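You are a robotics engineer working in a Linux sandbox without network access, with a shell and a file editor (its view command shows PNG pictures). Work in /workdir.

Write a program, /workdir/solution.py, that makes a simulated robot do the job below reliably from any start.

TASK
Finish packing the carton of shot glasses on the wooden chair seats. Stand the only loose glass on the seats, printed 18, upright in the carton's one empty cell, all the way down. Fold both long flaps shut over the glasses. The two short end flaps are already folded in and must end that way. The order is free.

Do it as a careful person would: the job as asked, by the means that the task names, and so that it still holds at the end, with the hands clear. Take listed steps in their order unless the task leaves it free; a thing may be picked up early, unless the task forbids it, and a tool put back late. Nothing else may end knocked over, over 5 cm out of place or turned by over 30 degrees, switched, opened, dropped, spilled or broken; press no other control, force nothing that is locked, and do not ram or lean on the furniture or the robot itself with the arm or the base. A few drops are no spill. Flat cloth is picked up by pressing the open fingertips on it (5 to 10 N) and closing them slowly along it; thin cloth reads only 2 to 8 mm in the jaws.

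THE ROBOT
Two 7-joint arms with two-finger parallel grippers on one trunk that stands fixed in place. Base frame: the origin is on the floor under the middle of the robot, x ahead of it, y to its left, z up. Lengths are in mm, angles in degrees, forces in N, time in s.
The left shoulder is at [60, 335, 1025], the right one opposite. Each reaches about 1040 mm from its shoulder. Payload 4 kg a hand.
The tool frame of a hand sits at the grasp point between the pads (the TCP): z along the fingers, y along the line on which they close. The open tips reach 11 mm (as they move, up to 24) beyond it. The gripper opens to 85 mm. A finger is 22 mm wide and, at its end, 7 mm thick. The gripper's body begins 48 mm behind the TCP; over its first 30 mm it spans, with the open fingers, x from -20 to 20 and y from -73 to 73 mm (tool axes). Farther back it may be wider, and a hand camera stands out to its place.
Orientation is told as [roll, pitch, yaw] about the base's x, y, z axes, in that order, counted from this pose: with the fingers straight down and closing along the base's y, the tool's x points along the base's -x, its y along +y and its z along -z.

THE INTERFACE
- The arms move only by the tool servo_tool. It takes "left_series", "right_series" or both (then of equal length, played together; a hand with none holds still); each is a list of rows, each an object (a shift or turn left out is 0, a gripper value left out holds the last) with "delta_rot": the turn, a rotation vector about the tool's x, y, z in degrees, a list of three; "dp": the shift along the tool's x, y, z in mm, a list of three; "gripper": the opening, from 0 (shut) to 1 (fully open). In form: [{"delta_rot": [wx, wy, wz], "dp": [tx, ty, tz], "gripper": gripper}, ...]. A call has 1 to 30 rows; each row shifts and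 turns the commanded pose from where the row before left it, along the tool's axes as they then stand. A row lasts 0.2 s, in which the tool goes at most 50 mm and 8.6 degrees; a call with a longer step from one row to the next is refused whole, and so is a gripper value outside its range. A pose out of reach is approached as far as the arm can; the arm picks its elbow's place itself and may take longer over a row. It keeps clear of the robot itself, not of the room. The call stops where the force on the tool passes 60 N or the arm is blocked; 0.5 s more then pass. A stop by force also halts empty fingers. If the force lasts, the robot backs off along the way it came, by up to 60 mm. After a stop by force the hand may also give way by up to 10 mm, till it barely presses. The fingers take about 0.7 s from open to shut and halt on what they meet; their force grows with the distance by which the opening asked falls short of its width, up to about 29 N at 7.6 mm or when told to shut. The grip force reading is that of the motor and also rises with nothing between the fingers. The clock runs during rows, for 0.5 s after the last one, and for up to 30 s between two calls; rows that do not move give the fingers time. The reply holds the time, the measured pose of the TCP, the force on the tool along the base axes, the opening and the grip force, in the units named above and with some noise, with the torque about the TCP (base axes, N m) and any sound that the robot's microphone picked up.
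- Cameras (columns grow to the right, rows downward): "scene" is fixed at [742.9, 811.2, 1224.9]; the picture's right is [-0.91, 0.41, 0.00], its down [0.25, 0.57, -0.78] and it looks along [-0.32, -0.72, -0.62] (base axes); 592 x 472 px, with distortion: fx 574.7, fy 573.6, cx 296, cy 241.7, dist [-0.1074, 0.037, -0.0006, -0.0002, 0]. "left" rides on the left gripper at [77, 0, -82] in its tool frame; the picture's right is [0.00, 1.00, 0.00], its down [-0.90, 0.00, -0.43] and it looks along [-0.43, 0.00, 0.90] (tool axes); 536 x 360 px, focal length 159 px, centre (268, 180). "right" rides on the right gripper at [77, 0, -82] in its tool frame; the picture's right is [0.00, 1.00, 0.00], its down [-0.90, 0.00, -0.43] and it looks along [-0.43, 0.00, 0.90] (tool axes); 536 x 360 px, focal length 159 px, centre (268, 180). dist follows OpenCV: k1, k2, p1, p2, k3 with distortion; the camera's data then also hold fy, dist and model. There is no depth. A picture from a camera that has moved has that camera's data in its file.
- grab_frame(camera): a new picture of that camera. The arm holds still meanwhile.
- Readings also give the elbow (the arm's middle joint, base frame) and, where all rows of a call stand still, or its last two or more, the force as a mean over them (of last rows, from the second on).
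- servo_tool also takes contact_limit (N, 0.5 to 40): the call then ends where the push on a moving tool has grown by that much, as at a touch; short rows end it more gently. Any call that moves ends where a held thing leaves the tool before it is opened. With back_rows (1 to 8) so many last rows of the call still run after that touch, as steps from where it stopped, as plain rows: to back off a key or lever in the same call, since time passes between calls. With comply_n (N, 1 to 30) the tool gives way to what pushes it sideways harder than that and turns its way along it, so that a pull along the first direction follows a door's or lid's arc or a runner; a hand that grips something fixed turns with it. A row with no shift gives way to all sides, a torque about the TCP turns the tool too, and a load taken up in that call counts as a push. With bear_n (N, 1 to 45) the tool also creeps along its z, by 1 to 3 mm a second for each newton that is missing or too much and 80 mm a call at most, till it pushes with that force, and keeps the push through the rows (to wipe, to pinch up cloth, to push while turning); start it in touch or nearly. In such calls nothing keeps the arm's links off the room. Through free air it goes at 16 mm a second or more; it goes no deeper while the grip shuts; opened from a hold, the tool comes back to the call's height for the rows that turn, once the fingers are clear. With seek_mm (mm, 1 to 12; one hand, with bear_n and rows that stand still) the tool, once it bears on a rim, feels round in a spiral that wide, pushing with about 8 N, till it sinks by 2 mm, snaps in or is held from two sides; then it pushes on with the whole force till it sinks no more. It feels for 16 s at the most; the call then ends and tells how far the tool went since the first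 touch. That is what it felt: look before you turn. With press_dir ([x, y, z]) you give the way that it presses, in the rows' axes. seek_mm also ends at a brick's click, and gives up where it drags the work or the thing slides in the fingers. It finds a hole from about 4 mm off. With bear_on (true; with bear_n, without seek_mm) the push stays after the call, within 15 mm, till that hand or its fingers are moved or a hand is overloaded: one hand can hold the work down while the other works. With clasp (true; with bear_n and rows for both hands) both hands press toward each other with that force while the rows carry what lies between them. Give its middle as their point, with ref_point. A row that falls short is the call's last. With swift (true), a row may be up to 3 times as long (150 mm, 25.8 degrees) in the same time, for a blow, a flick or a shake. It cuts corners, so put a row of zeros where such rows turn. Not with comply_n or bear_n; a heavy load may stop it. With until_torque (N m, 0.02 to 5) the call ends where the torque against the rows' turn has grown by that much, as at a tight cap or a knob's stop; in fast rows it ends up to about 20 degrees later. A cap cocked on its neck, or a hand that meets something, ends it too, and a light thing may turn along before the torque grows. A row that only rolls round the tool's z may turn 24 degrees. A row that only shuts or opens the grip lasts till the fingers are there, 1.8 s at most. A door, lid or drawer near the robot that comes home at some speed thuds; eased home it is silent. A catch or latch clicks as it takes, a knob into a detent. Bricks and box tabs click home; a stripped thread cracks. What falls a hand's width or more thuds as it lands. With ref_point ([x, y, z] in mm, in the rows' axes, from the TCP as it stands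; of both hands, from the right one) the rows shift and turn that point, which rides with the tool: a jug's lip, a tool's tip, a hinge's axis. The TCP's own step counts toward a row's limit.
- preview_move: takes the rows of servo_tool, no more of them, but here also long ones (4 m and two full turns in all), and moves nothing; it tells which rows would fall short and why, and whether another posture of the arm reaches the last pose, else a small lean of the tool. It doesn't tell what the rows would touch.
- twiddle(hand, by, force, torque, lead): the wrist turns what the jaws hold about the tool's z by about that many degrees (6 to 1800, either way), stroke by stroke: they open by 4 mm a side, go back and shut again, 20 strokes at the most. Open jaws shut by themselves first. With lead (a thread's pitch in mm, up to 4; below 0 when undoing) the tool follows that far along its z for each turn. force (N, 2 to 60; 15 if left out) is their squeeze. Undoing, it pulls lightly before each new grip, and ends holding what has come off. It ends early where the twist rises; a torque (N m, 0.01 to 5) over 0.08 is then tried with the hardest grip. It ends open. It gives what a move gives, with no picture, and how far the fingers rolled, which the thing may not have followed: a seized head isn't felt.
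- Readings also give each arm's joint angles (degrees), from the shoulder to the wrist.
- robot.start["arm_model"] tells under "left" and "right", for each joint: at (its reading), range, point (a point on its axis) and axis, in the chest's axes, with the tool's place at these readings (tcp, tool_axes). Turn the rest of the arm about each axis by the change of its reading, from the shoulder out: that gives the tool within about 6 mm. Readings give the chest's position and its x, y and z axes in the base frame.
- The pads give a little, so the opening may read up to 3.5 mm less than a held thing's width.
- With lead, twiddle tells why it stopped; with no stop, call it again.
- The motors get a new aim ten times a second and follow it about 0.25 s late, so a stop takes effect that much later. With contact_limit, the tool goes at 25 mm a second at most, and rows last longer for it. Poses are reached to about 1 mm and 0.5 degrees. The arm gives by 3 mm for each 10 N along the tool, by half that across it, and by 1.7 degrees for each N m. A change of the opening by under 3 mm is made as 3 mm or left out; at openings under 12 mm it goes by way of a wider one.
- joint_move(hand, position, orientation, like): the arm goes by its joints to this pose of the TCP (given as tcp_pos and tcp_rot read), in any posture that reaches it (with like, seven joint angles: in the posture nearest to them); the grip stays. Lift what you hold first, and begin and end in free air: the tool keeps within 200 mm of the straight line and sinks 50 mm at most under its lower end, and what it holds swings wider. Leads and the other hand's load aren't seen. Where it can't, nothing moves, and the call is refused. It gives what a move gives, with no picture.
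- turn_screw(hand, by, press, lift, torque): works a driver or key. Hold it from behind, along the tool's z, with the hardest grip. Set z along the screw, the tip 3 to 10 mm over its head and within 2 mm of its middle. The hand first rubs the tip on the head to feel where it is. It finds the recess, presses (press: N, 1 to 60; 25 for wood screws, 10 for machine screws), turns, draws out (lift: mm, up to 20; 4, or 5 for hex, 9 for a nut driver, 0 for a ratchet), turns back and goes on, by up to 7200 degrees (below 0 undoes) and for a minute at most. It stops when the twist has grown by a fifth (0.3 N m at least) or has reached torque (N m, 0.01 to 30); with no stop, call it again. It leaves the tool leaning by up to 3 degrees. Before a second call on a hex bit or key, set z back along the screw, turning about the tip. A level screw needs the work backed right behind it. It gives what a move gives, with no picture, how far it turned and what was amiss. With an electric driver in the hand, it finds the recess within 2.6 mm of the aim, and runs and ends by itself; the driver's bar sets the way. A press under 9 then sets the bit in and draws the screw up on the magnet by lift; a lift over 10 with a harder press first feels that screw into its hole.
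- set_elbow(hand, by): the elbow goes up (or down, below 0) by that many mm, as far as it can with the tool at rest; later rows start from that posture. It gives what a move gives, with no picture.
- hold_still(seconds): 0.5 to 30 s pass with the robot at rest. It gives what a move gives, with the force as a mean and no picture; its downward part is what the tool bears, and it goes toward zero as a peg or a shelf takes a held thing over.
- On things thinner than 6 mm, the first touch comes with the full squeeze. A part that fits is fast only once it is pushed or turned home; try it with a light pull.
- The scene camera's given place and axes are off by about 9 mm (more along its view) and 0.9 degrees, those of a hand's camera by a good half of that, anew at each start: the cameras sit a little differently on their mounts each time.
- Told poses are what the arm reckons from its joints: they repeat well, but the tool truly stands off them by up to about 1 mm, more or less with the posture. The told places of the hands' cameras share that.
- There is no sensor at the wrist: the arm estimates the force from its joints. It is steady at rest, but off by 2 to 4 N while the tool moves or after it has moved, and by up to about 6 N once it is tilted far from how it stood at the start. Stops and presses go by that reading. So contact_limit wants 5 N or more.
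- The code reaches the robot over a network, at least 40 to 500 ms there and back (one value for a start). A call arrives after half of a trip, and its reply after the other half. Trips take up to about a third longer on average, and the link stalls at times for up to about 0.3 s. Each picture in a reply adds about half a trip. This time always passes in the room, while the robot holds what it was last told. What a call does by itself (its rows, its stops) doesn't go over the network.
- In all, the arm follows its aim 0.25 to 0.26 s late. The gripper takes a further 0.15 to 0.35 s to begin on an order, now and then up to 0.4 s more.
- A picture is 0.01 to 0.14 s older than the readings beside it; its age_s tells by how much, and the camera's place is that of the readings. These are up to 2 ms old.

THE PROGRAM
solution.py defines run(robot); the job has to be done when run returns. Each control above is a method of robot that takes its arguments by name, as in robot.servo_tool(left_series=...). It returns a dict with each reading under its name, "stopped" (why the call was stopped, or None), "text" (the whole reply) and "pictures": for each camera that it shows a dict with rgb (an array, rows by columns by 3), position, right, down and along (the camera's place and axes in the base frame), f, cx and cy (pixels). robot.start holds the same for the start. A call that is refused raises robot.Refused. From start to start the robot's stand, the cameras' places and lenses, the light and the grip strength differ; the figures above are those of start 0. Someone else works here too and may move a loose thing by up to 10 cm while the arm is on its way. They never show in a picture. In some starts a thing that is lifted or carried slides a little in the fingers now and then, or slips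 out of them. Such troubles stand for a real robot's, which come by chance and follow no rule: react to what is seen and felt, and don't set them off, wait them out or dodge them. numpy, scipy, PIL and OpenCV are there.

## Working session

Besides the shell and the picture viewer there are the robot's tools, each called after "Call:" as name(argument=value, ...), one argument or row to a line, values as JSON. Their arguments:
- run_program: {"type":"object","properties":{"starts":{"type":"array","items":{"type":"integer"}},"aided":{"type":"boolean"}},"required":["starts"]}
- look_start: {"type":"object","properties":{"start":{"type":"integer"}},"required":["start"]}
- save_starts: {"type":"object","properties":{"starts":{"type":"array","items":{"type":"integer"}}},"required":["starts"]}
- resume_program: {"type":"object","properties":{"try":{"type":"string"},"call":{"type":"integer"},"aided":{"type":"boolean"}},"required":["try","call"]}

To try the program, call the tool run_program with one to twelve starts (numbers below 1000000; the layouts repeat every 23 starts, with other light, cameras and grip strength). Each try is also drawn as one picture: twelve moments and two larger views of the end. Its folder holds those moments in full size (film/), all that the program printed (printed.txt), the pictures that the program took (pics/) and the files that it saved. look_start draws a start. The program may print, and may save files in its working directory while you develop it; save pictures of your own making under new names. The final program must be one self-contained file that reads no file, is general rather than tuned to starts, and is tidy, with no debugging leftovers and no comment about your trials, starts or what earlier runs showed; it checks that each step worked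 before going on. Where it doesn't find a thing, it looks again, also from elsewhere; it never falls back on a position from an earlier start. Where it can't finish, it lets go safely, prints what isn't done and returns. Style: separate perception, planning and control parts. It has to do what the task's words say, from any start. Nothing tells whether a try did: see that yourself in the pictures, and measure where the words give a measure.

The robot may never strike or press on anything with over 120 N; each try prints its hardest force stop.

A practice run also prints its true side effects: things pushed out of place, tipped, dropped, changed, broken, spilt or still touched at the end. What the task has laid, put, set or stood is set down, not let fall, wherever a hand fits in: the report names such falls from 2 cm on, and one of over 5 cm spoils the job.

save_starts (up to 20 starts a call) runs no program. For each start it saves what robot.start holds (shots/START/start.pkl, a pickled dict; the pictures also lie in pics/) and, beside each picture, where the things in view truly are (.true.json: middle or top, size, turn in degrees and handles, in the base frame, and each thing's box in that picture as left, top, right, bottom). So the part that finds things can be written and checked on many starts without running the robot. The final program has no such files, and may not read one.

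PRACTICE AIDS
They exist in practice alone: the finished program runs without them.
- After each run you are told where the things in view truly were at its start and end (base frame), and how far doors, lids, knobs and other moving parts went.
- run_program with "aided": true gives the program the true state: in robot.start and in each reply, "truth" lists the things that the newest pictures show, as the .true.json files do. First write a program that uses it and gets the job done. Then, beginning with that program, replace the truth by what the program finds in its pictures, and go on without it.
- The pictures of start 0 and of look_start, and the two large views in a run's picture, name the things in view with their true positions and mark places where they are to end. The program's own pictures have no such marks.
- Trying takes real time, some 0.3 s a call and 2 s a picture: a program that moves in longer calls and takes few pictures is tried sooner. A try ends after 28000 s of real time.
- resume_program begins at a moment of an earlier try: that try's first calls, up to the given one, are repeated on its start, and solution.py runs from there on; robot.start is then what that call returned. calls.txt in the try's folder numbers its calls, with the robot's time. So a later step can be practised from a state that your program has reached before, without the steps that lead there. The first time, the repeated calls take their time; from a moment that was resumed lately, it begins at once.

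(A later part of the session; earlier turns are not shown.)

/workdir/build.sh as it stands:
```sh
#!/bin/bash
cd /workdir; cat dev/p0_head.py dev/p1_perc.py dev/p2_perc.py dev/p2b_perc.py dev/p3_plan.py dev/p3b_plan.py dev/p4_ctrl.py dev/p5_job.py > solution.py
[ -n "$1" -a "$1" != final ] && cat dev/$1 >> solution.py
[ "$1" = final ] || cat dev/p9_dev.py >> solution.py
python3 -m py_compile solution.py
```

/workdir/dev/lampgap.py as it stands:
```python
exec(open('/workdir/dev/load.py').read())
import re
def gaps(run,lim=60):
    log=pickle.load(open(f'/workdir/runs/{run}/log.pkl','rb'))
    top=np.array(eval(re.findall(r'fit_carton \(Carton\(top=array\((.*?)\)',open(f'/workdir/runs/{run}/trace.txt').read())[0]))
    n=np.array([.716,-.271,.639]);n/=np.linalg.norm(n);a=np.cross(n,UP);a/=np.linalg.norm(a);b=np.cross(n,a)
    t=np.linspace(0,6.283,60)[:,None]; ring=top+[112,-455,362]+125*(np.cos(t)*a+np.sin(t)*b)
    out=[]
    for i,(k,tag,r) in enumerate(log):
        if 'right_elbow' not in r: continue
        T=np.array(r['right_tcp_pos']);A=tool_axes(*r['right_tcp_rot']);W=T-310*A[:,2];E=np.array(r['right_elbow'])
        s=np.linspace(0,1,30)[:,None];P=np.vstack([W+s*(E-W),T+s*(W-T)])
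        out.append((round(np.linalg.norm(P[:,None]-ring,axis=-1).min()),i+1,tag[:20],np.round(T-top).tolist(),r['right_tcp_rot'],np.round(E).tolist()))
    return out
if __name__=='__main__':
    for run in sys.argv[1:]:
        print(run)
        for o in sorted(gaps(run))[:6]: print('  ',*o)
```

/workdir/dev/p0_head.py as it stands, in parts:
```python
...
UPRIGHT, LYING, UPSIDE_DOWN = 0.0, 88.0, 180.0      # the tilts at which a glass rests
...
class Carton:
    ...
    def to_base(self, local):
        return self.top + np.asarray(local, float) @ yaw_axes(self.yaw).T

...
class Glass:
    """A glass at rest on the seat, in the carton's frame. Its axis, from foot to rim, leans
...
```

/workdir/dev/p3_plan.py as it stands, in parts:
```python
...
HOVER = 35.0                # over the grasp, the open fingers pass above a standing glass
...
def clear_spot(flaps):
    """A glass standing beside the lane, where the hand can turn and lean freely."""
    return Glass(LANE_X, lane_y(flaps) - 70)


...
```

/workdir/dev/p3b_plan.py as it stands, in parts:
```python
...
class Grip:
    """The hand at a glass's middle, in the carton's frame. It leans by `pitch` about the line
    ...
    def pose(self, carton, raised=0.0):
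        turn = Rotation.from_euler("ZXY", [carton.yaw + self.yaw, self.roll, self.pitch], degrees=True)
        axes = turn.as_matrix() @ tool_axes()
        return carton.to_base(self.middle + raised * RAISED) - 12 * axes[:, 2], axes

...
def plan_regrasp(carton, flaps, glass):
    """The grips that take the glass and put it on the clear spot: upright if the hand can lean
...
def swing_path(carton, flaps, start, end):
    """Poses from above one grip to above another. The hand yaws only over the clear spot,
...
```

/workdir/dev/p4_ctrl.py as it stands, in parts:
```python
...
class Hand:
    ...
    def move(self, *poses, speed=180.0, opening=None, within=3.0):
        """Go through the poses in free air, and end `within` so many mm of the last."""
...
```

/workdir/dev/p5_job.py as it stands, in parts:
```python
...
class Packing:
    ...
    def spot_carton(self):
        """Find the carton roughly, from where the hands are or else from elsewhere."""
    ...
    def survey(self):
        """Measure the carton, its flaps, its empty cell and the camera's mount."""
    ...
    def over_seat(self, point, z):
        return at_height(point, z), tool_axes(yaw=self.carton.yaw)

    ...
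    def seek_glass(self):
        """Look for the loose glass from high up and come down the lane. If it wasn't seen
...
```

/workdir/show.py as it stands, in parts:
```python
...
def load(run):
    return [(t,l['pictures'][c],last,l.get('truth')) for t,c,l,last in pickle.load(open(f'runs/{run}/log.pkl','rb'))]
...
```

Call:
run_program(
  starts=[3,4,7,8],
)

```text
start 3: the program ran to its end; ended at 1178 s after 875 calls; force stops 0; side effects: none; picture: runs/019_start3/film.png
truly, at the start (base frame, mm): glass middle [490.0, -250.0, 413.0], turned 180.0 degrees; carton B second row middle cell top [513.0, 70.0, 385.0], turned 180.0 degrees; carton b wide flap middle [540.0, -32.0, 499.0], turned to 112.0 degrees (shut 0.0, open 170.0); carton b narrow flap middle [540.0, 166.0, 483.0], turned to 112.0 degrees (shut 0.0, open 170.0); ring light head middle [652.0, -385.0, 813.0], turned to 0.0 degrees (shut -55.0, open 8.0); carton b near dust flap middle [449.0, 70.0, 450.0], turned to -0.0 degrees (shut 0.0, open 125.0); glass middle [513.0, 125.0, 416.0], turned 37.0 degrees; glass middle [458.0, 125.0, 416.0], turned 120.0 degrees; glass middle [568.0, 125.0, 416.0], turned -109.0 degrees; carton b far dust flap middle [631.0, 70.0, 450.0], turned to -0.0 degrees (shut 0.0, open 125.0); divider middle [540.0, 70.0, 413.0], turned 180.0 degrees; glass middle [458.0, 70.0, 416.0], turned -144.0 degrees; glass middle [623.0, 125.0, 416.0], turned 33.0 degrees; glass middle [568.0, 70.0, 416.0], turned -118.0 degrees; carton middle [540.0, 70.0, 416.0], turned 180.0 degrees; glass middle [623.0, 70.0, 416.0], turned 96.0 degrees
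truly, at the end (base frame, mm): glass middle [471.0, -209.0, 406.0], turned -37.0 degrees; carton B second row middle cell top [513.0, 70.0, 385.0], turned 180.0 degrees; carton b wide flap middle [540.0, -32.0, 499.0], turned to 112.0 degrees (shut 0.0, open 170.0); carton b narrow flap middle [540.0, 166.0, 483.0], turned to 112.0 degrees (shut 0.0, open 170.0); ring light head middle [652.0, -385.0, 813.0], turned to 0.0 degrees (shut -55.0, open 8.0); carton b near dust flap middle [449.0, 70.0, 450.0], turned to -0.0 degrees (shut 0.0, open 125.0); glass middle [458.0, 15.0, 416.0], turned -18.0 degrees; glass middle [458.0, 125.0, 416.0], turned 120.0 degrees; glass middle [513.0, 15.0, 416.0], turned -173.0 degrees; glass middle [513.0, 125.0, 416.0], turned 37.0 degrees; glass middle [568.0, 15.0, 416.0], turned -115.0 degrees; glass middle [568.0, 125.0, 416.0], turned -109.0 degrees; right wooden chair middle [660.0, -289.0, 495.0], turned 178.0 degrees; glass middle [458.0, 70.0, 416.0], turned -144.0 degrees; smallest bag pack middle [733.0, 275.0, 438.0]; glass middle [623.0, 15.0, 416.0], turned -33.0 degrees
truly, parts that move: carton b wide flap turns from 0 (shut) to 170 (open) degrees: 112 at the start, 112 to 112 on the way, 112 at the end; carton b narrow flap turns from 0 (shut) to 170 (open) degrees: 112 at the start, 112 to 112 on the way, 112 at the end; ring light head turns from -55 (shut) to 8 (open) degrees: 0 at the start, 0 to 0 on the way, 0 at the end; carton b near dust flap turns from 0 (shut) to 125 (open) degrees: -0 at the start, -0 to -0 on the way, -0 at the end; carton b far dust flap turns from 0 (shut) to 125 (open) degrees: -0 at the start, -0 to -0 on the way, -0 at the end; ring light power button slides from 0 (shut)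 to 2 (open) mm: -0 at the start, -0 to -0 on the way, -0 at the end
laid Glass(x=-71.09458997605836, y=-279.975784684076, tilt=88.0, heading=54.8218004577177)
Stopped: the glass could not be brought to its cell.
Not done: the glass is not in its cell; the long flaps are not both shut.

start 4: the program ran to its end; ended at 329 s after 193 calls; force stops 0; side effects: none; picture: runs/019_start4/film.png
truly, at the start (base frame, mm): glass middle [440.0, -200.0, 413.0], turned 180.0 degrees; carton B second row middle cell top [463.0, 120.0, 385.0], turned 180.0 degrees; carton b wide flap middle [490.0, 18.0, 499.0], turned to 112.0 degrees (shut 0.0, open 170.0); carton b narrow flap middle [490.0, 216.0, 483.0], turned to 112.0 degrees (shut 0.0, open 170.0); ring light head middle [602.0, -335.0, 813.0], turned to 0.0 degrees (shut -55.0, open 8.0); smallest bag pack middle [683.0, 325.0, 438.0]; short bag pack middle [670.0, 320.0, 422.0], turned -94.0 degrees; medium bag pack middle [660.0, 317.0, 406.0], turned -88.0 degrees; long bag pack middle [656.0, 315.0, 390.0], turned -92.0 degrees; right wooden chair middle [610.0, -239.0, 495.0], turned 178.0 degrees; left wooden chair middle [628.0, 184.0, 495.0], turned 178.0 degrees; ring light middle [628.0, -309.0, 556.0], turned 180.0 degrees; glass middle [518.0, 175.0, 416.0], turned -109.0 degrees; glass middle [573.0, 175.0, 416.0], turned 33.0 degrees; glass middle [463.0, 175.0, 416.0], turned 37.0 degrees; carton b far dust flap middle [581.0, 120.0, 450.0], turned to -0.0 degrees (shut 0.0, open 125.0)
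truly, at the end (base frame, mm): carton B second row middle cell top [463.0, 120.0, 385.0], turned 180.0 degrees; carton b wide flap middle [490.0, 86.0, 452.0], turned to -0.0 degrees (shut 0.0, open 170.0); carton b narrow flap middle [490.0, 170.0, 452.0], turned to -0.0 degrees (shut 0.0, open 170.0); ring light head middle [602.0, -335.0, 813.0], turned to 0.2 degrees (shut -55.0, open 8.0); carton b near dust flap middle [399.0, 120.0, 450.0], turned to -0.0 degrees (shut 0.0, open 125.0); glass middle [408.0, 65.0, 416.0], turned -18.0 degrees; glass middle [408.0, 175.0, 416.0], turned 120.0 degrees; glass middle [463.0, 175.0, 416.0], turned 37.0 degrees; glass middle [463.0, 65.0, 416.0], turned -173.0 degrees; glass middle [518.0, 175.0, 416.0], turned -109.0 degrees; glass middle [518.0, 65.0, 416.0], turned -115.0 degrees; right wooden chair middle [610.0, -239.0, 495.0], turned 178.0 degrees; smallest bag pack middle [683.0, 325.0, 438.0]; glass middle [408.0, 120.0, 416.0], turned -144.0 degrees; short bag pack middle [670.0, 320.0, 422.0], turned -94.0 degrees; glass middle [573.0, 175.0, 416.0], turned 33.0 degrees
truly, parts that move: carton b wide flap turns from 0 (shut) to 170 (open) degrees: 112 at the start, -0 to 112 on the way, -0 at the end; carton b narrow flap turns from 0 (shut) to 170 (open) degrees: 112 at the start, -0 to 112 on the way, -0 at the end; ring light head turns from -55 (shut) to 8 (open) degrees: 0 at the start, 0 to 0.2 on the way, 0.2 at the end; carton b far dust flap turns from 0 (shut) to 125 (open) degrees: -0 at the start, -0 to -0 on the way, -0 at the end; carton b near dust flap turns from 0 (shut) to 125 (open) degrees: -0 at the start, -0 to -0 on the way, -0 at the end; ring light power button slides from 0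 (shut) to 2 (open) mm: -0 at the start, -0 to -0 on the way, -0 at the end
laid Glass(x=-64.86545198060816, y=-282.10531066215344, tilt=88.0, heading=125.52144990417435)
Done: the glass stands in its cell and both long flaps are shut.

start 7: the program ran to its end; ended at 321 s after 199 calls; force stops 0; side effects: none; picture: runs/019_start7/film.png
truly, at the start (base frame, mm): glass middle [440.0, -200.0, 413.0], turned 180.0 degrees; carton B second row middle cell top [463.0, 120.0, 385.0], turned 180.0 degrees; carton b wide flap middle [490.0, 18.0, 499.0], turned to 112.0 degrees (shut 0.0, open 170.0); carton b narrow flap middle [490.0, 216.0, 483.0], turned to 112.0 degrees (shut 0.0, open 170.0); ring light head middle [602.0, -335.0, 813.0], turned to 0.0 degrees (shut -55.0, open 8.0); smallest bag pack middle [683.0, 325.0, 438.0]; short bag pack middle [670.0, 320.0, 422.0], turned -94.0 degrees; medium bag pack middle [660.0, 317.0, 406.0], turned -88.0 degrees; right wooden chair middle [610.0, -239.0, 495.0], turned 178.0 degrees; long bag pack middle [656.0, 315.0, 390.0], turned -92.0 degrees; ring light middle [628.0, -309.0, 556.0], turned 180.0 degrees; glass middle [518.0, 65.0, 416.0], turned -115.0 degrees; glass middle [518.0, 175.0, 416.0], turned -109.0 degrees; glass middle [573.0, 65.0, 416.0], turned -33.0 degrees; carton b far dust flap middle [581.0, 120.0, 450.0], turned to -0.0 degrees (shut 0.0, open 125.0); glass middle [573.0, 175.0, 416.0], turned 33.0 degrees
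truly, at the end (base frame, mm): carton B second row middle cell top [463.0, 120.0, 385.0], turned 180.0 degrees; carton b wide flap middle [490.0, 86.0, 452.0], turned to -0.0 degrees (shut 0.0, open 170.0); carton b narrow flap middle [490.0, 170.0, 452.0], turned to -0.0 degrees (shut 0.0, open 170.0); ring light head middle [602.0, -335.0, 813.0], turned to 0.1 degrees (shut -55.0, open 8.0); carton b near dust flap middle [399.0, 120.0, 450.0], turned to -0.0 degrees (shut 0.0, open 125.0); glass middle [408.0, 65.0, 416.0], turned -18.0 degrees; glass middle [408.0, 175.0, 416.0], turned 120.0 degrees; glass middle [463.0, 65.0, 416.0], turned -173.0 degrees; glass middle [463.0, 175.0, 416.0], turned 37.0 degrees; glass middle [518.0, 65.0, 416.0], turned -115.0 degrees; glass middle [518.0, 175.0, 416.0], turned -109.0 degrees; right wooden chair middle [610.0, -239.0, 495.0], turned 178.0 degrees; smallest bag pack middle [683.0, 325.0, 438.0]; glass middle [408.0, 120.0, 416.0], turned -144.0 degrees; glass middle [573.0, 65.0, 416.0], turned -33.0 degrees; short bag pack middle [670.0, 320.0, 422.0], turned -94.0 degrees
truly, parts that move: carton b wide flap turns from 0 (shut) to 170 (open) degrees: 112 at the start, -0 to 112 on the way, -0 at the end; carton b narrow flap turns from 0 (shut) to 170 (open) degrees: 112 at the start, -0 to 112 on the way, -0 at the end; ring light head turns from -55 (shut) to 8 (open) degrees: 0 at the start, 0 to 0.1 on the way, 0.1 at the end; carton b far dust flap turns from 0 (shut) to 125 (open) degrees: -0 at the start, -0 to -0 on the way, -0 at the end; ring light power button slides from 0 (shut) to 2 (open) mm: -0 at the start, -0 to -0 on the way, -0 at the end; carton b near dust flap turns from 0 (shut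) to 125 (open) degrees: -0 at the start, -0 to -0 on the way, -0 at the end
laid Glass(x=-52.679763093980064, y=-170.28054512949316, tilt=88.0, heading=-128.62477630896447)
Done: the glass stands in its cell and both long flaps are shut.

start 8: the program crashed; ended at 28 s after 21 calls; force stops 0; side effects: none; picture: runs/019_start8/film.png
truly, at the start (base frame, mm): glass middle [490.0, -200.0, 413.0], turned 180.0 degrees; carton B second row middle cell top [513.0, 120.0, 385.0], turned 180.0 degrees; carton b wide flap middle [540.0, 18.0, 499.0], turned to 112.0 degrees (shut 0.0, open 170.0); carton b narrow flap middle [540.0, 216.0, 483.0], turned to 112.0 degrees (shut 0.0, open 170.0); ring light head middle [652.0, -335.0, 813.0], turned to 0.0 degrees (shut -55.0, open 8.0); carton b near dust flap middle [449.0, 120.0, 450.0], turned to -0.0 degrees (shut 0.0, open 125.0); glass middle [458.0, 175.0, 416.0], turned 120.0 degrees; glass middle [513.0, 175.0, 416.0], turned 37.0 degrees; glass middle [568.0, 175.0, 416.0], turned -109.0 degrees; glass middle [458.0, 120.0, 416.0], turned -144.0 degrees; divider middle [540.0, 120.0, 413.0], turned 180.0 degrees; carton b far dust flap middle [631.0, 120.0, 450.0], turned to -0.0 degrees (shut 0.0, open 125.0); carton middle [540.0, 120.0, 416.0], turned 180.0 degrees; glass middle [568.0, 120.0, 416.0], turned -118.0 degrees; glass middle [623.0, 175.0, 416.0], turned 33.0 degrees; glass middle [458.0, 65.0, 416.0], turned -18.0 degrees
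truly, at the end (base frame, mm): glass middle [490.0, -200.0, 413.0], turned 180.0 degrees; carton B second row middle cell top [513.0, 120.0, 385.0], turned 180.0 degrees; carton b wide flap middle [540.0, 18.0, 499.0], turned to 112.0 degrees (shut 0.0, open 170.0); carton b narrow flap middle [540.0, 216.0, 483.0], turned to 112.0 degrees (shut 0.0, open 170.0); ring light power button middle [634.0, -322.0, 406.0], slid to -0.0 (shut 0.0, open 2.0); right wooden chair middle [660.0, -239.0, 495.0], turned 178.0 degrees; ring light middle [678.0, -309.0, 556.0], turned 180.0 degrees; glass middle [513.0, 65.0, 416.0], turned -173.0 degrees; glass middle [458.0, 65.0, 416.0], turned -18.0 degrees; glass middle [568.0, 65.0, 416.0], turned -115.0 degrees; glass middle [623.0, 65.0, 416.0], turned -33.0 degrees; carton b near dust flap middle [449.0, 120.0, 450.0], turned to -0.0 degrees (shut 0.0, open 125.0); glass middle [458.0, 120.0, 416.0], turned -144.0 degrees; divider middle [540.0, 120.0, 413.0], turned 180.0 degrees; carton middle [540.0, 120.0, 416.0], turned 180.0 degrees; glass middle [568.0, 120.0, 416.0], turned -118.0 degrees
truly, parts that move: carton b wide flap turns from 0 (shut) to 170 (open) degrees: 112 at the start, 112 to 112 on the way, 112 at the end; carton b narrow flap turns from 0 (shut) to 170 (open) degrees: 112 at the start, 112 to 112 on the way, 112 at the end; ring light head turns from -55 (shut) to 8 (open) degrees: 0 at the start, 0 to 0 on the way, 0 at the end; carton b near dust flap turns from 0 (shut) to 125 (open) degrees: -0 at the start, -0 to -0 on the way, -0 at the end; carton b far dust flap turns from 0 (shut) to 125 (open) degrees: -0 at the start, -0 to -0 on the way, -0 at the end; ring light power button slides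 from 0 (shut) to 2 (open) mm: -0 at the start, -0 to -0 on the way, -0 at the end
Traceback (most recent call last):
  File "solution.py", line 1287, in run
    try: _run(Spy())
         ~~~~^^^^^^^
  File "solution.py", line 1243, in run
    job.regrasp(*_plan_to(c,job.flaps,g,goal)); g=goal
                 ~~~~~~~~^^^^^^^^^^^^^^^^^^^^
  File "solution.py", line 1227, in _plan_to
    if best is None: raise JobError('x')
                     ^^^^^^^^^^^^^^^^^^^
<run_path>.JobError: x
```

```bash
cd /workdir && grep -n -E "= (find_fallen|plan_regrasp|fit_glass)|regrasp<pack.*(feel|set_open)|(feel_down|set_opening)<regrasp" runs/019_start3/trace.txt | cut -c1-260 | head -70
```

```text
44:35 feel_down<regrasp 43.6 r [483.8, -243.5, 420.4] [0.2, -54.0, -45.7] F [-4.0, -1.9, 4.8] o 70.3 0.0  []
45:36 set_opening<regrasp<<module> 45.5 r [483.8, -243.5, 420.6] [0.2, -54.0, -45.7] F [-4.0, -1.9, 5.1] o 47.6 44.9  []
66:57 feel_down<regrasp 72.2 r [471.7, -208.1, 416.7] [0.0, 33.8, 54.4] F [-3.5, -1.3, 1.4] o 47.2 44.8  []
67:58 set_opening<regrasp<<module> 73.3 r [471.9, -208.1, 417.4] [0.0, 33.8, 54.0] F [-3.5, -1.0, 1.8] o 70.0 0.1  []
131:   = fit_glass (Glass(x=np.float64(-67.71999999999994), y=np.float64(-277.96000000000004), tilt=88.0, heading=np.float64(55.0)), np.float32(0.64413077))
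132:   = fit_glass (Glass(x=np.float64(-67.11999999999995), y=np.float64(-253.72), tilt=88.0, heading=np.float64(269.0)), np.float32(0.3469498))
133:   = fit_glass (Glass(x=np.float64(-82.15999999999995), y=np.float64(-286.71999999999997), tilt=180.0, heading=0.0), np.float32(0.35705376))
134:   = fit_glass (Glass(x=np.float64(-66.15999999999994), y=np.float64(-279.4), tilt=88.0, heading=np.float64(56.0)), np.float32(0.59001917))
135:   = fit_glass (Glass(x=np.float64(-79.91999999999993), y=np.float64(-280.68), tilt=88.0, heading=np.float64(80.0)), np.float32(0.32481188))
136:   = fit_glass (Glass(x=np.float64(-82.87999999999994), y=np.float64(-286.32), tilt=180.0, heading=0.0), np.float32(0.36047915))
137:   = fit_glass (Glass(x=np.float64(11.480000000000015), y=np.float64(-319.68000000000006), tilt=88.0, heading=np.float64(75.0)), np.float32(0.2888943))
138:   = fit_glass (Glass(x=np.float64(3.600000000000016), y=np.float64(-336.0400000000001), tilt=88.0, heading=np.float64(254.0)), np.float32(0.26775014))
139:   = fit_glass (Glass(x=np.float64(17.440000000000012), y=np.float64(-324.2800000000001), tilt=180.0, heading=0.0), np.float32(0.25887653))
140:   = fit_glass (Glass(x=np.float64(-5.199999999999962), y=np.float64(-363.08), tilt=88.0, heading=np.float64(-100.0)), np.float32(0.23570448))
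141:   = fit_glass (Glass(x=np.float64(9.840000000000037), y=np.float64(-383.12), tilt=88.0, heading=np.float64(150.0)), np.float32(0.23853567))
142:   = fit_glass (Glass(x=np.float64(-0.6399999999999619), y=np.float64(-367.08), tilt=180.0, heading=0.0), np.float32(0.2524098))
143:   = find_fallen_glass Glass(x=np.float64(-67.71999999999994), y=np.float64(-277.96000000000004), tilt=88.0, heading=np.float64(55.0))
144:   = plan_regrasp (Grip(middle=array([ -67.7, -278. ,  -45. ]), yaw=np.float64(55.0), roll=10, pitch=36), Grip(middle=array([ -45. , -284.8,  -38. ]), yaw=0, roll=0.0, pitch=-52.0))
158:120 feel_down<regrasp<pack_glass 161.5 r [482.8, -223.3, 472.8] [7.1, 23.8, 57.7] F [-1.8, -1.6, 0.2] o 70.0 0.1  []
159:121 set_opening<regrasp<pack_glass 163.1 r [482.8, -223.3, 472.8] [7.1, 23.8, 57.7] F [-1.7, -1.7, 0.3] o 25.2 0.0  []
160:122 set_opening<regrasp<pack_glass 164.4 r [482.8, -223.3, 472.8] [7.1, 23.8, 57.7] F [-1.8, -1.6, 0.1] o 70.0 0.0  []
204:   = fit_glass (Glass(x=np.float64(-67.71999999999994), y=np.float64(-277.64000000000004), tilt=88.0, heading=np.float64(55.0)), np.float32(0.6481059))
205:   = fit_glass (Glass(x=np.float64(-67.11999999999995), y=np.float64(-253.68), tilt=88.0, heading=np.float64(269.0)), np.float32(0.37249947))
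206:   = fit_glass (Glass(x=np.float64(-81.79999999999995), y=np.float64(-287.4), tilt=180.0, heading=0.0), np.float32(0.36777243))
207:   = fit_glass (Glass(x=np.float64(-66.79999999999994), y=np.float64(-279.4), tilt=88.0, heading=np.float64(56.0)), np.float32(0.5801299))
208:   = fit_glass (Glass(x=np.float64(-83.23999999999994), y=np.float64(-289.64), tilt=88.0, heading=np.float64(90.0)), np.float32(0.32491747))
209:   = fit_glass (Glass(x=np.float64(-81.63999999999994), y=np.float64(-287.64), tilt=180.0, heading=0.0), np.float32(0.36762396))
210:   = fit_glass (Glass(x=np.float64(10.720000000000057), y=np.float64(-324.24), tilt=88.0, heading=np.float64(-95.0)), np.float32(0.26594847))
211:   = fit_glass (Glass(x=np.float64(10.720000000000057), y=np.float64(-324.24), tilt=88.0, heading=np.float64(265.0)), np.float32(0.26594847))
212:   = fit_glass (Glass(x=np.float64(21.32000000000006), y=np.float64(-320.20000000000005), tilt=180.0, heading=0.0), np.float32(0.26687348))
213:   = fit_glass (Glass(x=np.float64(179.16000000000005), y=np.float64(-142.2), tilt=88.0, heading=np.float64(77.0)), np.float32(0.25128403))
214:   = fit_glass (Glass(x=np.float64(186.04000000000005), y=np.float64(-155.91999999999996), tilt=88.0, heading=np.float64(170.0)), np.float32(0.24890369))
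215:   = fit_glass (Glass(x=np.float64(182.08000000000007), y=np.float64(-159.59999999999997), tilt=180.0, heading=0.0), np.float32(0.11818797))
216:   = find_fallen_glass Glass(x=np.float64(-67.71999999999994), y=np.float64(-277.64000000000004), tilt=88.0, heading=np.float64(55.0))
217:   = plan_regrasp (Grip(middle=array([ -67.7, -277.6,  -45. ]), yaw=np.float64(55.0), roll=10, pitch=36), Grip(middle=array([ -45. , -284.8,  -38. ]), yaw=0, roll=0.0, pitch=-52.0))
231:169 feel_down<regrasp<pack_glass 230.1 r [483.6, -223.4, 473.6] [7.3, 23.9, 57.6] F [-1.9, -0.6, 1.5] o 70.0 0.0  []
232:170 set_opening<regrasp<pack_glass 231.7 r [483.4, -223.1, 473.5] [7.0, 24.2, 57.4] F [-2.6, -1.2, 1.1] o 24.8 0.1  []
233:171 set_opening<regrasp<pack_glass 233.0 r [483.4, -223.1, 473.6] [7.0, 24.2, 57.4] F [-2.5, -1.1, 1.1] o 70.7 0.1  []
277:   = fit_glass (Glass(x=np.float64(-68.03999999999995), y=np.float64(-277.92), tilt=88.0, heading=np.float64(55.0)), np.float32(0.64294964))
278:   = fit_glass (Glass(x=np.float64(-79.11999999999995), y=np.float64(-291.68), tilt=88.0, heading=np.float64(80.0)), np.float32(0.33685))
279:   = fit_glass (Glass(x=np.float64(-82.11999999999995), y=np.float64(-286.76), tilt=180.0, heading=0.0), np.float32(0.35610187))
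280:   = fit_glass (Glass(x=np.float64(-66.75999999999993), y=np.float64(-279.4), tilt=88.0, heading=np.float64(55.0)), np.float32(0.60089725))
281:   = fit_glass (Glass(x=np.float64(-82.31999999999994), y=np.float64(-288.64), tilt=88.0, heading=np.float64(88.0)), np.float32(0.32361412))
282:   = fit_glass (Glass(x=np.float64(-79.99999999999994), y=np.float64(-288.32), tilt=180.0, heading=0.0), np.float32(0.36040828))
283:   = fit_glass (Glass(x=np.float64(12.400000000000057), y=np.float64(-317.64000000000004), tilt=88.0, heading=np.float64(75.0)), np.float32(0.2824315))
284:   = fit_glass (Glass(x=np.float64(10.400000000000057), y=np.float64(-323.96000000000004), tilt=88.0, heading=np.float64(265.0)), np.float32(0.27192572))
285:   = fit_glass (Glass(x=np.float64(17.36000000000006), y=np.float64(-325.28000000000003), tilt=180.0, heading=0.0), np.float32(0.26178616))
286:   = fit_glass (Glass(x=np.float64(-9.919999999999977), y=np.float64(-359.16), tilt=88.0, heading=np.float64(50.0)), np.float32(0.28419173))
287:   = fit_glass (Glass(x=np.float64(7.400000000000022), y=np.float64(-387.08), tilt=88.0, heading=np.float64(146.0)), np.float32(0.23717526))
288:   = fit_glass (Glass(x=np.float64(-0.7999999999999785), y=np.float64(-367.32), tilt=180.0, heading=0.0), np.float32(0.24677798))
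289:   = find_fallen_glass Glass(x=np.float64(-68.03999999999995), y=np.float64(-277.92), tilt=88.0, heading=np.float64(55.0))
290:   = plan_regrasp (Grip(middle=array([ -68. , -277.9,  -45. ]), yaw=np.float64(55.0), roll=10, pitch=36), Grip(middle=array([ -45. , -284.8,  -38. ]), yaw=0, roll=0.0, pitch=-52.0))
304:218 feel_down<regrasp<pack_glass 298.0 r [482.6, -223.9, 471.4] [7.2, 24.9, 56.9] F [-1.9, -1.6, 0.5] o 70.3 0.0  []
305:219 set_opening<regrasp<pack_glass 299.4 r [482.5, -224.2, 471.3] [7.1, 24.9, 56.9] F [-1.7, -1.7, 0.5] o 25.2 0.0  []
306:220 set_opening<regrasp<pack_glass 300.7 r [482.5, -224.2, 471.3] [7.1, 24.9, 56.9] F [-1.7, -1.7, 0.5] o 70.3 0.0  []
352:   = fit_glass (Glass(x=np.float64(-67.71999999999994), y=np.float64(-277.96000000000004), tilt=88.0, heading=np.float64(55.0)), np.float32(0.6393558))
353:   = fit_glass (Glass(x=np.float64(-67.47999999999996), y=np.float64(-253.4), tilt=88.0, heading=np.float64(269.0)), np.float32(0.35089228))
354:   = fit_glass (Glass(x=np.float64(-81.47999999999996), y=np.float64(-287.71999999999997), tilt=180.0, heading=0.0), np.float32(0.3586558))
355:   = fit_glass (Glass(x=np.float64(-68.07999999999994), y=np.float64(-279.4), tilt=88.0, heading=np.float64(58.0)), np.float32(0.5752991))
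356:   = fit_glass (Glass(x=np.float64(-78.63999999999994), y=np.float64(-286.0), tilt=88.0, heading=np.float64(87.0)), np.float32(0.31041732))
357:   = fit_glass (Glass(x=np.float64(-81.27999999999994), y=np.float64(-287.64), tilt=180.0, heading=0.0), np.float32(0.35859168))
358:   = fit_glass (Glass(x=np.float64(12.080000000000018), y=np.float64(-314.04), tilt=88.0, heading=np.float64(63.0)), np.float32(0.29482546))
359:   = fit_glass (Glass(x=np.float64(3.8800000000000168), y=np.float64(-328.40000000000003), tilt=88.0, heading=np.float64(250.0)), np.float32(0.25158957))
360:   = fit_glass (Glass(x=np.float64(21.040000000000017), y=np.float64(-320.64), tilt=180.0, heading=0.0), np.float32(0.26534435))
361:   = fit_glass (Glass(x=np.float64(-9.679999999999978), y=np.float64(-363.76), tilt=88.0, heading=np.float64(48.0)), np.float32(0.28009972))
362:   = fit_glass (Glass(x=np.float64(-4.719999999999977), y=np.float64(-363.12), tilt=88.0, heading=np.float64(262.0)), np.float32(0.25117582))
363:   = fit_glass (Glass(x=np.float64(-0.8399999999999785), y=np.float64(-368.28), tilt=180.0, heading=0.0), np.float32(0.25112274))
364:   = find_fallen_glass Glass(x=np.float64(-67.71999999999994), y=np.float64(-277.96000000000004), tilt=88.0, heading=np.float64(55.0))
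365:   = plan_regrasp (Grip(middle=array([ -67.7, -278. ,  -45. ]), yaw=np.float64(55.0), roll=10, pitch=36), Grip(middle=array([ -45. , -284.8,  -38. ]), yaw=0, roll=0.0, pitch=-52.0))
379:269 feel_down<regrasp<pack_glass 365.4 r [482.6, -222.6, 473.4] [7.0, 23.9, 57.7] F [-1.9, -1.2, 1.7] o 70.3 0.2  []
```

```bash
cd /workdir && sed -n 100,175p runs/019_start3/trace.txt | grep -v fit_glass | cut -c1-170; python3 - <<'E'
import pickle
log=pickle.load(open('/workdir/runs/019_start3/log.pkl','rb'))
for i in range(108,124):
    k,tag,r=log[i]
    print(i+1,k,tag[:25],r.get('right_joint angles'),r.get('right_elbow'))
print(log[119][2]['text'])
print(log[117][2]['text'])
import glob
s=pickle.load(open('/workdir/shots/3/start.pkl','rb'))
for j in s['arm_model']['right']['joints'] if isinstance(s['arm_model']['right'],dict) and 'joints' in s['arm_model']['right'] else [s['arm_model']['right']]: print(j)
E
```

```text
   = fit_carton (Carton(top=array([540. ,  70.5, 450.9]), yaw=-0.1641257898585814), array([-0.7,  3.4, -4.3,  0. ,  0.6,  0.3]), np.float64(0.7945736434108527))
   = find_empty_cell (-27.5, 0.0)
   = find_flaps {-1: Flap(side=-1, width=100.0, angle=112.5), 1: Flap(side=1, width=66.5, angle=109.5)}
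88 move<look_from<seek_glass<pack_glass 114.0 r [509.0, -133.7, 600.7] [0.2, 0.1, -45.3] F [0.5, -0.4, 0.3] o 85.0 0.1  []
89 pic look_from<seek_glass<pack_glass
   = find_loose_glass None
90 move<look_from<seek_glass<pack_glass 116.5 r [449.9, -219.9, 600.7] [0.2, -0.2, -0.5] F [-0.4, 0.2, -0.2] o 85.0 0.1  []
91 pic look_from<seek_glass<pack_glass
   = find_loose_glass None
92 move<look_from<seek_glass<pack_glass 118.5 r [568.8, -99.5, 600.0] [-0.3, -0.1, 0.0] F [-1.2, -0.8, 0.8] o 85.0 0.1  []
93 pic look_from<seek_glass<pack_glass
   = find_loose_glass None
94 move<look_from<seek_glass<pack_glass 121.0 r [520.5, 31.0, 670.6] [-0.3, -0.2, 0.0] F [-0.5, -0.7, 1.1] o 85.0 0.0  []
95 pic look_from<seek_glass<pack_glass
   = find_loose_glass None
96 move<seek_glass<pack_glass 124.6 r [494.5, -143.2, 489.9] [0.0, 0.2, -0.1] F [-1.2, -0.5, 0.2] o 85.0 0.0  []
97 move<look_from<seek_glass<pack_glass 125.4 r [494.5, -143.2, 489.9] [0.0, 0.2, -0.1] F [-1.1, -0.5, 0.2] o 85.0 0.2  []
98 pic look_from<seek_glass<pack_glass
   = find_loose_glass None
99 move<look_from<seek_glass<pack_glass 127.5 r [493.0, -213.3, 489.3] [0.0, 0.0, 45.1] F [0.4, 0.3, 0.9] o 85.0 0.1  []
100 pic look_from<seek_glass<pack_glass
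   = find_loose_glass None
101 move<look_from<seek_glass<pack_glass 132.5 r [493.6, -213.5, 489.7] [0.1, 0.0, -110.2] F [0.2, -0.2, 0.1] o 85.0 0.1  []
102 pic look_from<seek_glass<pack_glass
   = find_loose_glass None
103 move<look_from<seek_glass<pack_glass 136.0 r [493.4, -213.5, 489.5] [0.0, 0.1, 159.7] F [0.4, -1.0, 0.5] o 85.0 0.1  []
104 pic look_from<seek_glass<pack_glass
   = find_loose_glass None
105 move<look_from<seek_glass<pack_glass 141.1 r [493.6, -213.6, 489.7] [0.0, -0.1, -50.1] F [-0.6, -1.3, 0.3] o 85.0 0.1  []
106 pic look_from<seek_glass<pack_glass
   = find_loose_glass None
   = find_fallen_glass Glass(x=np.float64(-67.71999999999994), y=np.float64(-277.96000000000004), tilt=88.0, heading=np.float64(55.0))
   = plan_regrasp (Grip(middle=array([ -67.7, -278. ,  -45. ]), yaw=np.float64(55.0), roll=10, pitch=36), Grip(middle=array([ -45. , -284.8,  -38. ]), yaw=0, roll=0.0, pi
107 move<regrasp<pack_glass 147.2 r [493.8, -230.3, 479.7] [0.0, -0.1, -0.3] F [-0.9, 0.7, 1.7] o 70.0 0.1  []
108 swing<regrasp<pack_glass 148.5 r [493.1, -229.6, 479.1] [0.1, 0.1, 18.0] F [0.5, -1.0, 1.3] o 70.0 0.1  []
109 raise_elbow<swing<regrasp<pack_glass 149.3 r [493.8, -229.6, 480.0] [0.1, 0.1, 17.9] F [0.1, -0.8, 0.8] o 70.0 0.0  []
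110 swing<regrasp<pack_glass 150.5 r [494.0, -230.4, 480.3] [0.1, 0.1, 36.5] F [0.0, -1.6, 0.2] o 70.0 0.0  []
111 raise_elbow<swing<regrasp<pack_glass 152.5 r [494.3, -229.9, 480.4] [0.1, 0.1, 36.4] F [0.0, -1.1, -0.2] o 70.0 0.1  []
112 swing<regrasp<pack_glass 153.8 r [494.4, -230.2, 479.6] [0.0, 0.1, 54.6] F [-0.3, -1.2, 1.1] o 70.0 0.2  []
113 raise_elbow<swing<regrasp<pack_glass 154.7 r [494.3, -230.2, 479.6] [0.0, 0.1, 54.6] F [-0.2, -1.3, 1.2] o 70.0 0.1  []
114 swing<regrasp<pack_glass 155.8 r [488.3, -226.5, 477.8] [3.4, 11.9, 55.3] F [-0.8, -1.2, 1.6] o 70.0 0.0  []
115 raise_elbow<swing<regrasp<pack_glass 156.7 r [488.4, -226.3, 477.7] [3.4, 11.8, 55.4] F [-0.9, -1.3, 1.7] o 70.0 0.0  []
116 swing<regrasp<pack_glass 158.2 r [482.9, -222.1, 474.0] [7.3, 23.7, 57.7] F [-2.8, -1.4, -0.4] o 70.0 0.0  []
117 raise_elbow<swing<regrasp<pack_glass 159.1 r [482.5, -222.4, 473.8] [7.1, 23.8, 57.8] F [-2.2, -1.3, 0.2] o 70.0 0.1  []
118 swing<regrasp<pack_glass 159.8 r [482.6, -222.4, 473.9] [7.1, 23.8, 57.8] F [-2.3, -1.4, 0.3] o 70.0 0.0  []
119 raise_elbow<swing<regrasp<pack_glass 160.8 r [482.8, -222.2, 474.0] [7.1, 23.8, 57.8] F [-2.0, -1.9, 0.0] o 70.0 0.0  []
120 feel_down<regrasp<pack_glass 161.5 r [482.8, -223.3, 472.8] [7.1, 23.8, 57.7] F [-1.8, -1.6, 0.2] o 70.0 0.1  []
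121 set_opening<regrasp<pack_glass 163.1 r [482.8, -223.3, 472.8] [7.1, 23.8, 57.7] F [-1.7, -1.7, 0.3] o 25.2 0.0  []
122 set_opening<regrasp<pack_glass 164.4 r [482.8, -223.3, 472.8] [7.1, 23.8, 57.7] F [-1.8, -1.6, 0.1] o 70.0 0.0  []
123 swing<regrasp<pack_glass 165.2 r [483.0, -223.3, 473.4] [7.2, 24.5, 57.3] F [-2.0, -1.7, 0.3] o 70.0 0.1  []
124 raise_elbow<swing<regrasp<pack_glass 166.0 r [482.8, -223.4, 473.3] [7.2, 24.5, 57.3] F [-2.1, -1.7, 0.4] o 70.0 0.1  []
125 swing<regrasp<pack_glass 167.1 r [488.4, -226.2, 476.9] [3.4, 11.7, 55.6] F [-1.1, -1.0, -0.4] o 70.0 0.1  []
126 raise_elbow<swing<regrasp<pack_glass 168.8 r [488.6, -226.2, 477.3] [3.4, 11.8, 55.6] F [-0.7, -1.3, 0.2] o 70.0 0.1  []
127 swing<regrasp<pack_glass 169.7 r [494.1, -230.7, 479.8] [-0.1, -0.2, 54.7] F [-1.3, -1.6, 0.9] o 70.0 0.1  []
128 raise_elbow<swing<regrasp<pack_glass 171.7 r [494.3, -229.9, 480.3] [-0.2, -0.2, 54.7] F [-0.2, -1.6, 0.1] o 70.0 0.1  []
129 swing<regrasp<pack_glass 172.8 r [494.2, -230.1, 479.9] [-0.2, -0.1, 36.7] F [-1.4, -1.0, 0.1] o 70.0 0.0  []
130 raise_elbow<swing<regrasp<pack_glass 173.7 r [494.3, -230.2, 479.9] [-0.2, -0.2, 36.8] F [-1.5, -0.8, 0.2] o 70.0 0.0  []
131 swing<regrasp<pack_glass 174.8 r [494.0, -230.5, 480.1] [-0.2, -0.2, 18.4] F [-0.7, -0.9, 0.5] o 70.0 0.1  []
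132 raise_elbow<swing<regrasp<pack_glass 175.7 r [493.8, -230.5, 479.9] [-0.2, -0.1, 18.5] F [-0.7, -0.8, 0.6] o 70.0 0.0  []
133 swing<regrasp<pack_glass 176.8 r [493.6, -230.4, 480.1] [-0.1, -0.1, -0.4] F [-0.4, -1.2, -0.2] o 70.0 0.1  []
134 raise_elbow<swing<regrasp<pack_glass 177.7 r [494.1, -230.5, 479.9] [-0.1, -0.1, -0.3] F [-0.8, -1.1, 0.0] o 70.0 0.0  []
135 pic glass_nearby<pack_glass
   = find_loose_glass None
136 move<leave_seat<seek_glass<pack_glass 180.2 r [494.4, -144.7, 601.5] [0.0, 0.1, -0.2] F [-0.1, -0.8, 0.7] o 70.0 0.1  []
109 set_elbow raise_elbow<swing<regrasp [6.5, 80.2, -9.0, 94.4, 57.3, 10.5, 132.9] [471.9, -288.1, 1097.9]
110 servo_tool swing<regrasp<pack_glass [5.5, 80.4, -10.4, 94.4, 61.6, 11.6, 148.1] [473.1, -296.0, 1095.9]
111 set_elbow raise_elbow<swing<regrasp [10.4, 79.6, -3.4, 94.5, 29.2, 6.9, 176.4] [468.1, -260.9, 1101.1]
112 servo_tool swing<regrasp<pack_glass [8.0, 79.9, -6.9, 94.3, 49.5, 9.0, 176.3] [471.0, -278.0, 1098.9]
113 set_elbow raise_elbow<swing<regrasp [8.0, 79.9, -6.8, 94.4, 49.4, 8.9, 176.3] [471.0, -276.9, 1099.1]
114 servo_tool swing<regrasp<pack_glass [0.5, 86.8, -27.0, 81.7, 59.0, 40.6, 175.1] [479.8, -333.1, 1050.9]
115 set_elbow raise_elbow<swing<regrasp [0.5, 86.7, -26.9, 81.7, 59.0, 40.5, 175.1] [479.8, -332.0, 1052.0]
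116 servo_tool swing<regrasp<pack_glass [-7.8, 110.0, -70.1, 64.9, 91.7, 87.2, 175.3] [452.0, -393.0, 886.2]
117 set_elbow raise_elbow<swing<regrasp [-7.7, 110.0, -69.9, 65.0, 91.7, 87.1, 175.2] [453.0, -393.0, 886.7]
118 servo_tool swing<regrasp<pack_glass [-7.7, 110.0, -69.9, 65.0, 91.7, 87.1, 175.2] [453.0, -393.0, 886.7]
119 set_elbow raise_elbow<swing<regrasp [-7.4, 108.9, -67.9, 65.1, 89.9, 85.7, 175.2] [455.0, -390.1, 894.0]
120 servo_tool feel_down<regrasp<pack_gl [-7.4, 109.0, -67.8, 65.0, 89.9, 85.6, 175.3] [455.1, -391.0, 893.0]
121 servo_tool set_opening<regrasp<pack_ [-7.4, 109.0, -67.8, 65.0, 89.9, 85.6, 175.3] [455.1, -391.0, 893.0]
122 servo_tool set_opening<regrasp<pack_ [-7.5, 109.0, -67.8, 65.0, 89.9, 85.6, 175.3] [455.1, -391.0, 893.0]
123 servo_tool swing<regrasp<pack_glass [-7.0, 109.1, -67.9, 63.9, 89.4, 86.2, 175.5] [455.9, -388.0, 893.1]
124 set_elbow raise_elbow<swing<regrasp [-7.0, 109.1, -67.9, 63.9, 89.4, 86.2, 175.5] [455.0, -387.9, 892.8]
time_s: 161.5
left_tcp_pos: [459.0, 306.6, 735.9]
left_tcp_rot: [-0.1, 0.0, 0.0]
left_force: [0.4, 1.3, 1.5]
left_ft_torque: [-0.09, 0.34, 0.07]
left_opening: 85.0
left_gripper_force: 0.1
left_joint angles: [-15.5, 46.1, -27.0, 115.2, 42.8, 28.7, 137.0]
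left_elbow: [349.0, 417.0, 1319.1]
right_tcp_pos: [482.8, -223.3, 472.8]
right_tcp_rot: [7.1, 23.8, 57.7]
right_force: [-1.8, -1.6, 0.2]
right_ft_torque: [0.1, -0.2, -0.19]
right_opening: 70.0
right_gripper_force: 0.1
right_joint angles: [-7.4, 109.0, -67.8, 65.0, 89.9, 85.6, 175.3]
right_elbow: [455.1, -391.0, 893.0]
right hand out of reach, approached as far as the arm can: row 1 (row 1: joint 7 at its end (1 is at the shoulder); short by 3.0 mm and 1.0 degrees)
right joints allow a turn about the tool's z of: [350.0, 0.0]
chest position: [0.0, -0.1, 1024.9]
chest axes: [[1.0, 0.0, 0.0], [0.0, 1.0, 0.0], [0.0, 0.0, 1.0]]
time_s: 159.8
left_tcp_pos: [459.0, 306.5, 735.9]
left_tcp_rot: [-0.1, 0.0, 0.0]
left_force: [0.4, 1.3, 1.6]
left_ft_torque: [-0.11, 0.35, 0.06]
left_opening: 85.0
left_gripper_force: 0.0
left_joint angles: [-15.5, 46.1, -27.0, 115.2, 42.8, 28.7, 137.0]
left_elbow: [349.0, 417.0, 1319.1]
right_tcp_pos: [482.6, -222.4, 473.9]
right_tcp_rot: [7.1, 23.8, 57.8]
right_force: [-2.3, -1.4, 0.3]
right_ft_torque: [0.02, -0.19, -0.03]
right_opening: 70.0
right_gripper_force: 0.0
right_joint angles: [-7.7, 110.0, -69.9, 65.0, 91.7, 87.1, 175.2]
right_elbow: [453.0, -393.0, 886.7]
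right hand out of reach, approached as far as the arm can: row 1 (row 1: joint 7 at its end (1 is at the shoulder); short by 4.0 mm and 6.0 degrees)
right joints allow a turn about the tool's z of: [350.0, 0.0]
chest position: [0.0, -0.1, 1024.9]
chest axes: [[1.0, 0.0, 0.0], [0.0, 1.0, 0.0], [0.0, 0.0, 1.0]]
{'at': [10.29, 50.94, -21.24, 92.73, 25.2, 41.03, 136.04], 'range': [[-175.0, 175.0], [-126.0, 126.0], [-175.0, 175.0], [2.0, 145.0], [-175.0, 175.0], [-117.0, 117.0], [-175.0, 175.0]], 'point': [[60.0, -330.0, -128.4], [61.0, -335.3, 0.0], [222.8, -312.4, 132.6], [381.0, -277.6, 267.0], [477.8, -177.3, 111.8], [528.1, -129.1, 32.1], [528.1, -128.6, -135.4]], 'axis': [[0.0, 0.0, 1.0], [-0.1787, 0.9839, 0.0], [-0.7639, -0.1387, -0.6302], [-0.3911, 0.8763, 0.2813], [-0.4762, -0.4542, 0.7529], [-0.6892, 0.7246, 0.0012], [-0.0007, -0.0023, 1.0]], 'slides': [False, False, False, False, False, False, False], 'tcp': [528.2, -128.3, -277.4], 'tool_axes': [[-1.0, 0.0068, -0.0007], [0.0068, 1.0, 0.0023], [0.0007, 0.0023, -1.0]]}
```

```bash
cd /workdir
python3 dev/lampgap.py 019_start3 019_start4 019_start7 | cut -c1-150 | grep -A2 start
cat > dev/p8_prev.py <<'E'


# DEV ONLY
def run(robot):
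    job=Packing(robot); job.spot_carton(); job.survey(); h=job.right; c=job.carton; F=job.flaps
    job.seek_glass(); straight=Grip(clear_spot(F).middle)
    h.move(job.over_seat(c.to_base(straight.middle),job.grasp_z+HOVER+30))
    def rows(poses):
        position,axes=h.aim; out=[]
        for p,a in poses:
            out.append({'dp':(axes.T@(p-position)).tolist(),'delta_rot':Rotation.from_matrix(axes.T@a).as_rotvec(degrees=True).tolist()}); position,axes=p,a
        return out
    for hd in range(-180,180,30):
      for y in (-278,-170):
        try: take,put=plan_regrasp(c,F,Glass(-60,y,LYING,hd))
        except JobError: print(hd,y,'none'); continue
        poses=swing_path(c,F,straight,take)[3:]+[take.pose(c)]+swing_path(c,F,take,put)+[put.pose(c)]
        try: r=robot.preview_move(right_series=rows(poses))
        except robot.Refused as e: print('refused',e); continue
        print(hd,y,'take',take.yaw,take.roll,take.pitch,'put',put.yaw,put.pitch,len(poses),r['stopped'],repr(r['text'][:420]))
    print({k:v for k,v in r.items() if k!='pictures'})
E
./build.sh p8_prev.py
```

```text
019_start3
   87 324 raise_elbow<swing<re [-52.0, -297.0, 27.0] [3.6, 12.0, 55.5] [475.0, -396.0, 1003.0]
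   87 667 raise_elbow<swing<re [-51.0, -297.0, 27.0] [3.3, 11.8, 55.3] [475.0, -398.0, 1002.0]
--
019_start4
   125 19 move<<module> [-50.0, -320.0, 24.0] [0.0, 0.0, -0.1] [451.0, -192.0, 1098.0]
   125 20 move<<module> [-50.0, -320.0, 39.0] [0.0, -0.1, -0.1] [449.0, -195.0, 1113.0]
--
019_start7
   122 1 move<survey [40.0, -240.0, 260.0] [0.0, 0.0, 0.0] [396.0, -259.0, 1267.0]
   125 19 move<<module> [-50.0, -320.0, 24.0] [-0.1, 0.0, -0.1] [451.0, -192.0, 1099.0]
```

Call:
run_program(
  starts=[3],
)

```text
start 3: the program crashed; ended at 26 s after 18 calls; force stops 0; side effects: none; picture: runs/020_start3/film.png
truly, at the start (base frame, mm): glass middle [490.0, -250.0, 413.0], turned 180.0 degrees; carton B second row middle cell top [513.0, 70.0, 385.0], turned 180.0 degrees; carton b wide flap middle [540.0, -32.0, 499.0], turned to 112.0 degrees (shut 0.0, open 170.0); carton b narrow flap middle [540.0, 166.0, 483.0], turned to 112.0 degrees (shut 0.0, open 170.0); ring light head middle [652.0, -385.0, 813.0], turned to 0.0 degrees (shut -55.0, open 8.0); carton b near dust flap middle [449.0, 70.0, 450.0], turned to -0.0 degrees (shut 0.0, open 125.0); glass middle [513.0, 125.0, 416.0], turned 37.0 degrees; glass middle [458.0, 125.0, 416.0], turned 120.0 degrees; glass middle [568.0, 125.0, 416.0], turned -109.0 degrees; carton b far dust flap middle [631.0, 70.0, 450.0], turned to -0.0 degrees (shut 0.0, open 125.0); divider middle [540.0, 70.0, 413.0], turned 180.0 degrees; glass middle [458.0, 70.0, 416.0], turned -144.0 degrees; glass middle [623.0, 125.0, 416.0], turned 33.0 degrees; glass middle [568.0, 70.0, 416.0], turned -118.0 degrees; carton middle [540.0, 70.0, 416.0], turned 180.0 degrees; glass middle [623.0, 70.0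, 416.0], turned 96.0 degrees
truly, at the end (base frame, mm): glass middle [490.0, -250.0, 413.0], turned 180.0 degrees; carton B second row middle cell top [513.0, 70.0, 385.0], turned 180.0 degrees; carton b wide flap middle [540.0, -32.0, 499.0], turned to 112.0 degrees (shut 0.0, open 170.0); carton b narrow flap middle [540.0, 166.0, 483.0], turned to 112.0 degrees (shut 0.0, open 170.0); ring light power button middle [634.0, -372.0, 406.0], slid to -0.0 (shut 0.0, open 2.0); right wooden chair middle [660.0, -289.0, 495.0], turned 178.0 degrees; glass middle [513.0, 15.0, 416.0], turned -173.0 degrees; glass middle [458.0, 15.0, 416.0], turned -18.0 degrees; glass middle [568.0, 15.0, 416.0], turned -115.0 degrees; ring light middle [678.0, -359.0, 556.0], turned 180.0 degrees; glass middle [623.0, 15.0, 416.0], turned -33.0 degrees; carton b near dust flap middle [449.0, 70.0, 450.0], turned to -0.0 degrees (shut 0.0, open 125.0); glass middle [458.0, 70.0, 416.0], turned -144.0 degrees; divider middle [540.0, 70.0, 413.0], turned 180.0 degrees; carton middle [540.0, 70.0, 416.0], turned 180.0 degrees; glass middle [568.0, 70.0, 416.0], turned -118.0 degrees
truly, parts that move: carton b wide flap turns from 0 (shut) to 170 (open) degrees: 112 at the start, 112 to 112 on the way, 112 at the end; carton b narrow flap turns from 0 (shut) to 170 (open) degrees: 112 at the start, 112 to 112 on the way, 112 at the end; ring light head turns from -55 (shut) to 8 (open) degrees: 0 at the start, 0 to 0 on the way, 0 at the end; carton b near dust flap turns from 0 (shut) to 125 (open) degrees: -0 at the start, -0 to -0 on the way, -0 at the end; carton b far dust flap turns from 0 (shut) to 125 (open) degrees: -0 at the start, -0 to -0 on the way, -0 at the end; ring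 light power button slides from 0 (shut) to 2 (open) mm: -0 at the start, -0 to -0 on the way, -0 at the end
Traceback (most recent call last):
  File "solution.py", line 1269, in run
    try: _run(Spy())
         ~~~~^^^^^^^
  File "solution.py", line 1232, in run
    try: r=robot.preview_move(right_series=rows(poses))
           ~~~~~~~~~~~~~~~~~~^^^^^^^^^^^^^^^^^^^^^^^^^^
  File "solution.py", line 1253, in call
    else: print(len(log),tag,r['time_s'],h[0],r[h+'_tcp_pos'],r[h+'_tcp_rot'],'F',r[h+'_force'],'o',r[h+'_opening'],r[h+'_gripper_force'],(r['stopped'] or '')[:80],[k for k in r if 'sound' in k or 'short' in k or 'heard' in k],file=f)
                             ~^^^^^^^^^^
KeyError: 'time_s'
```

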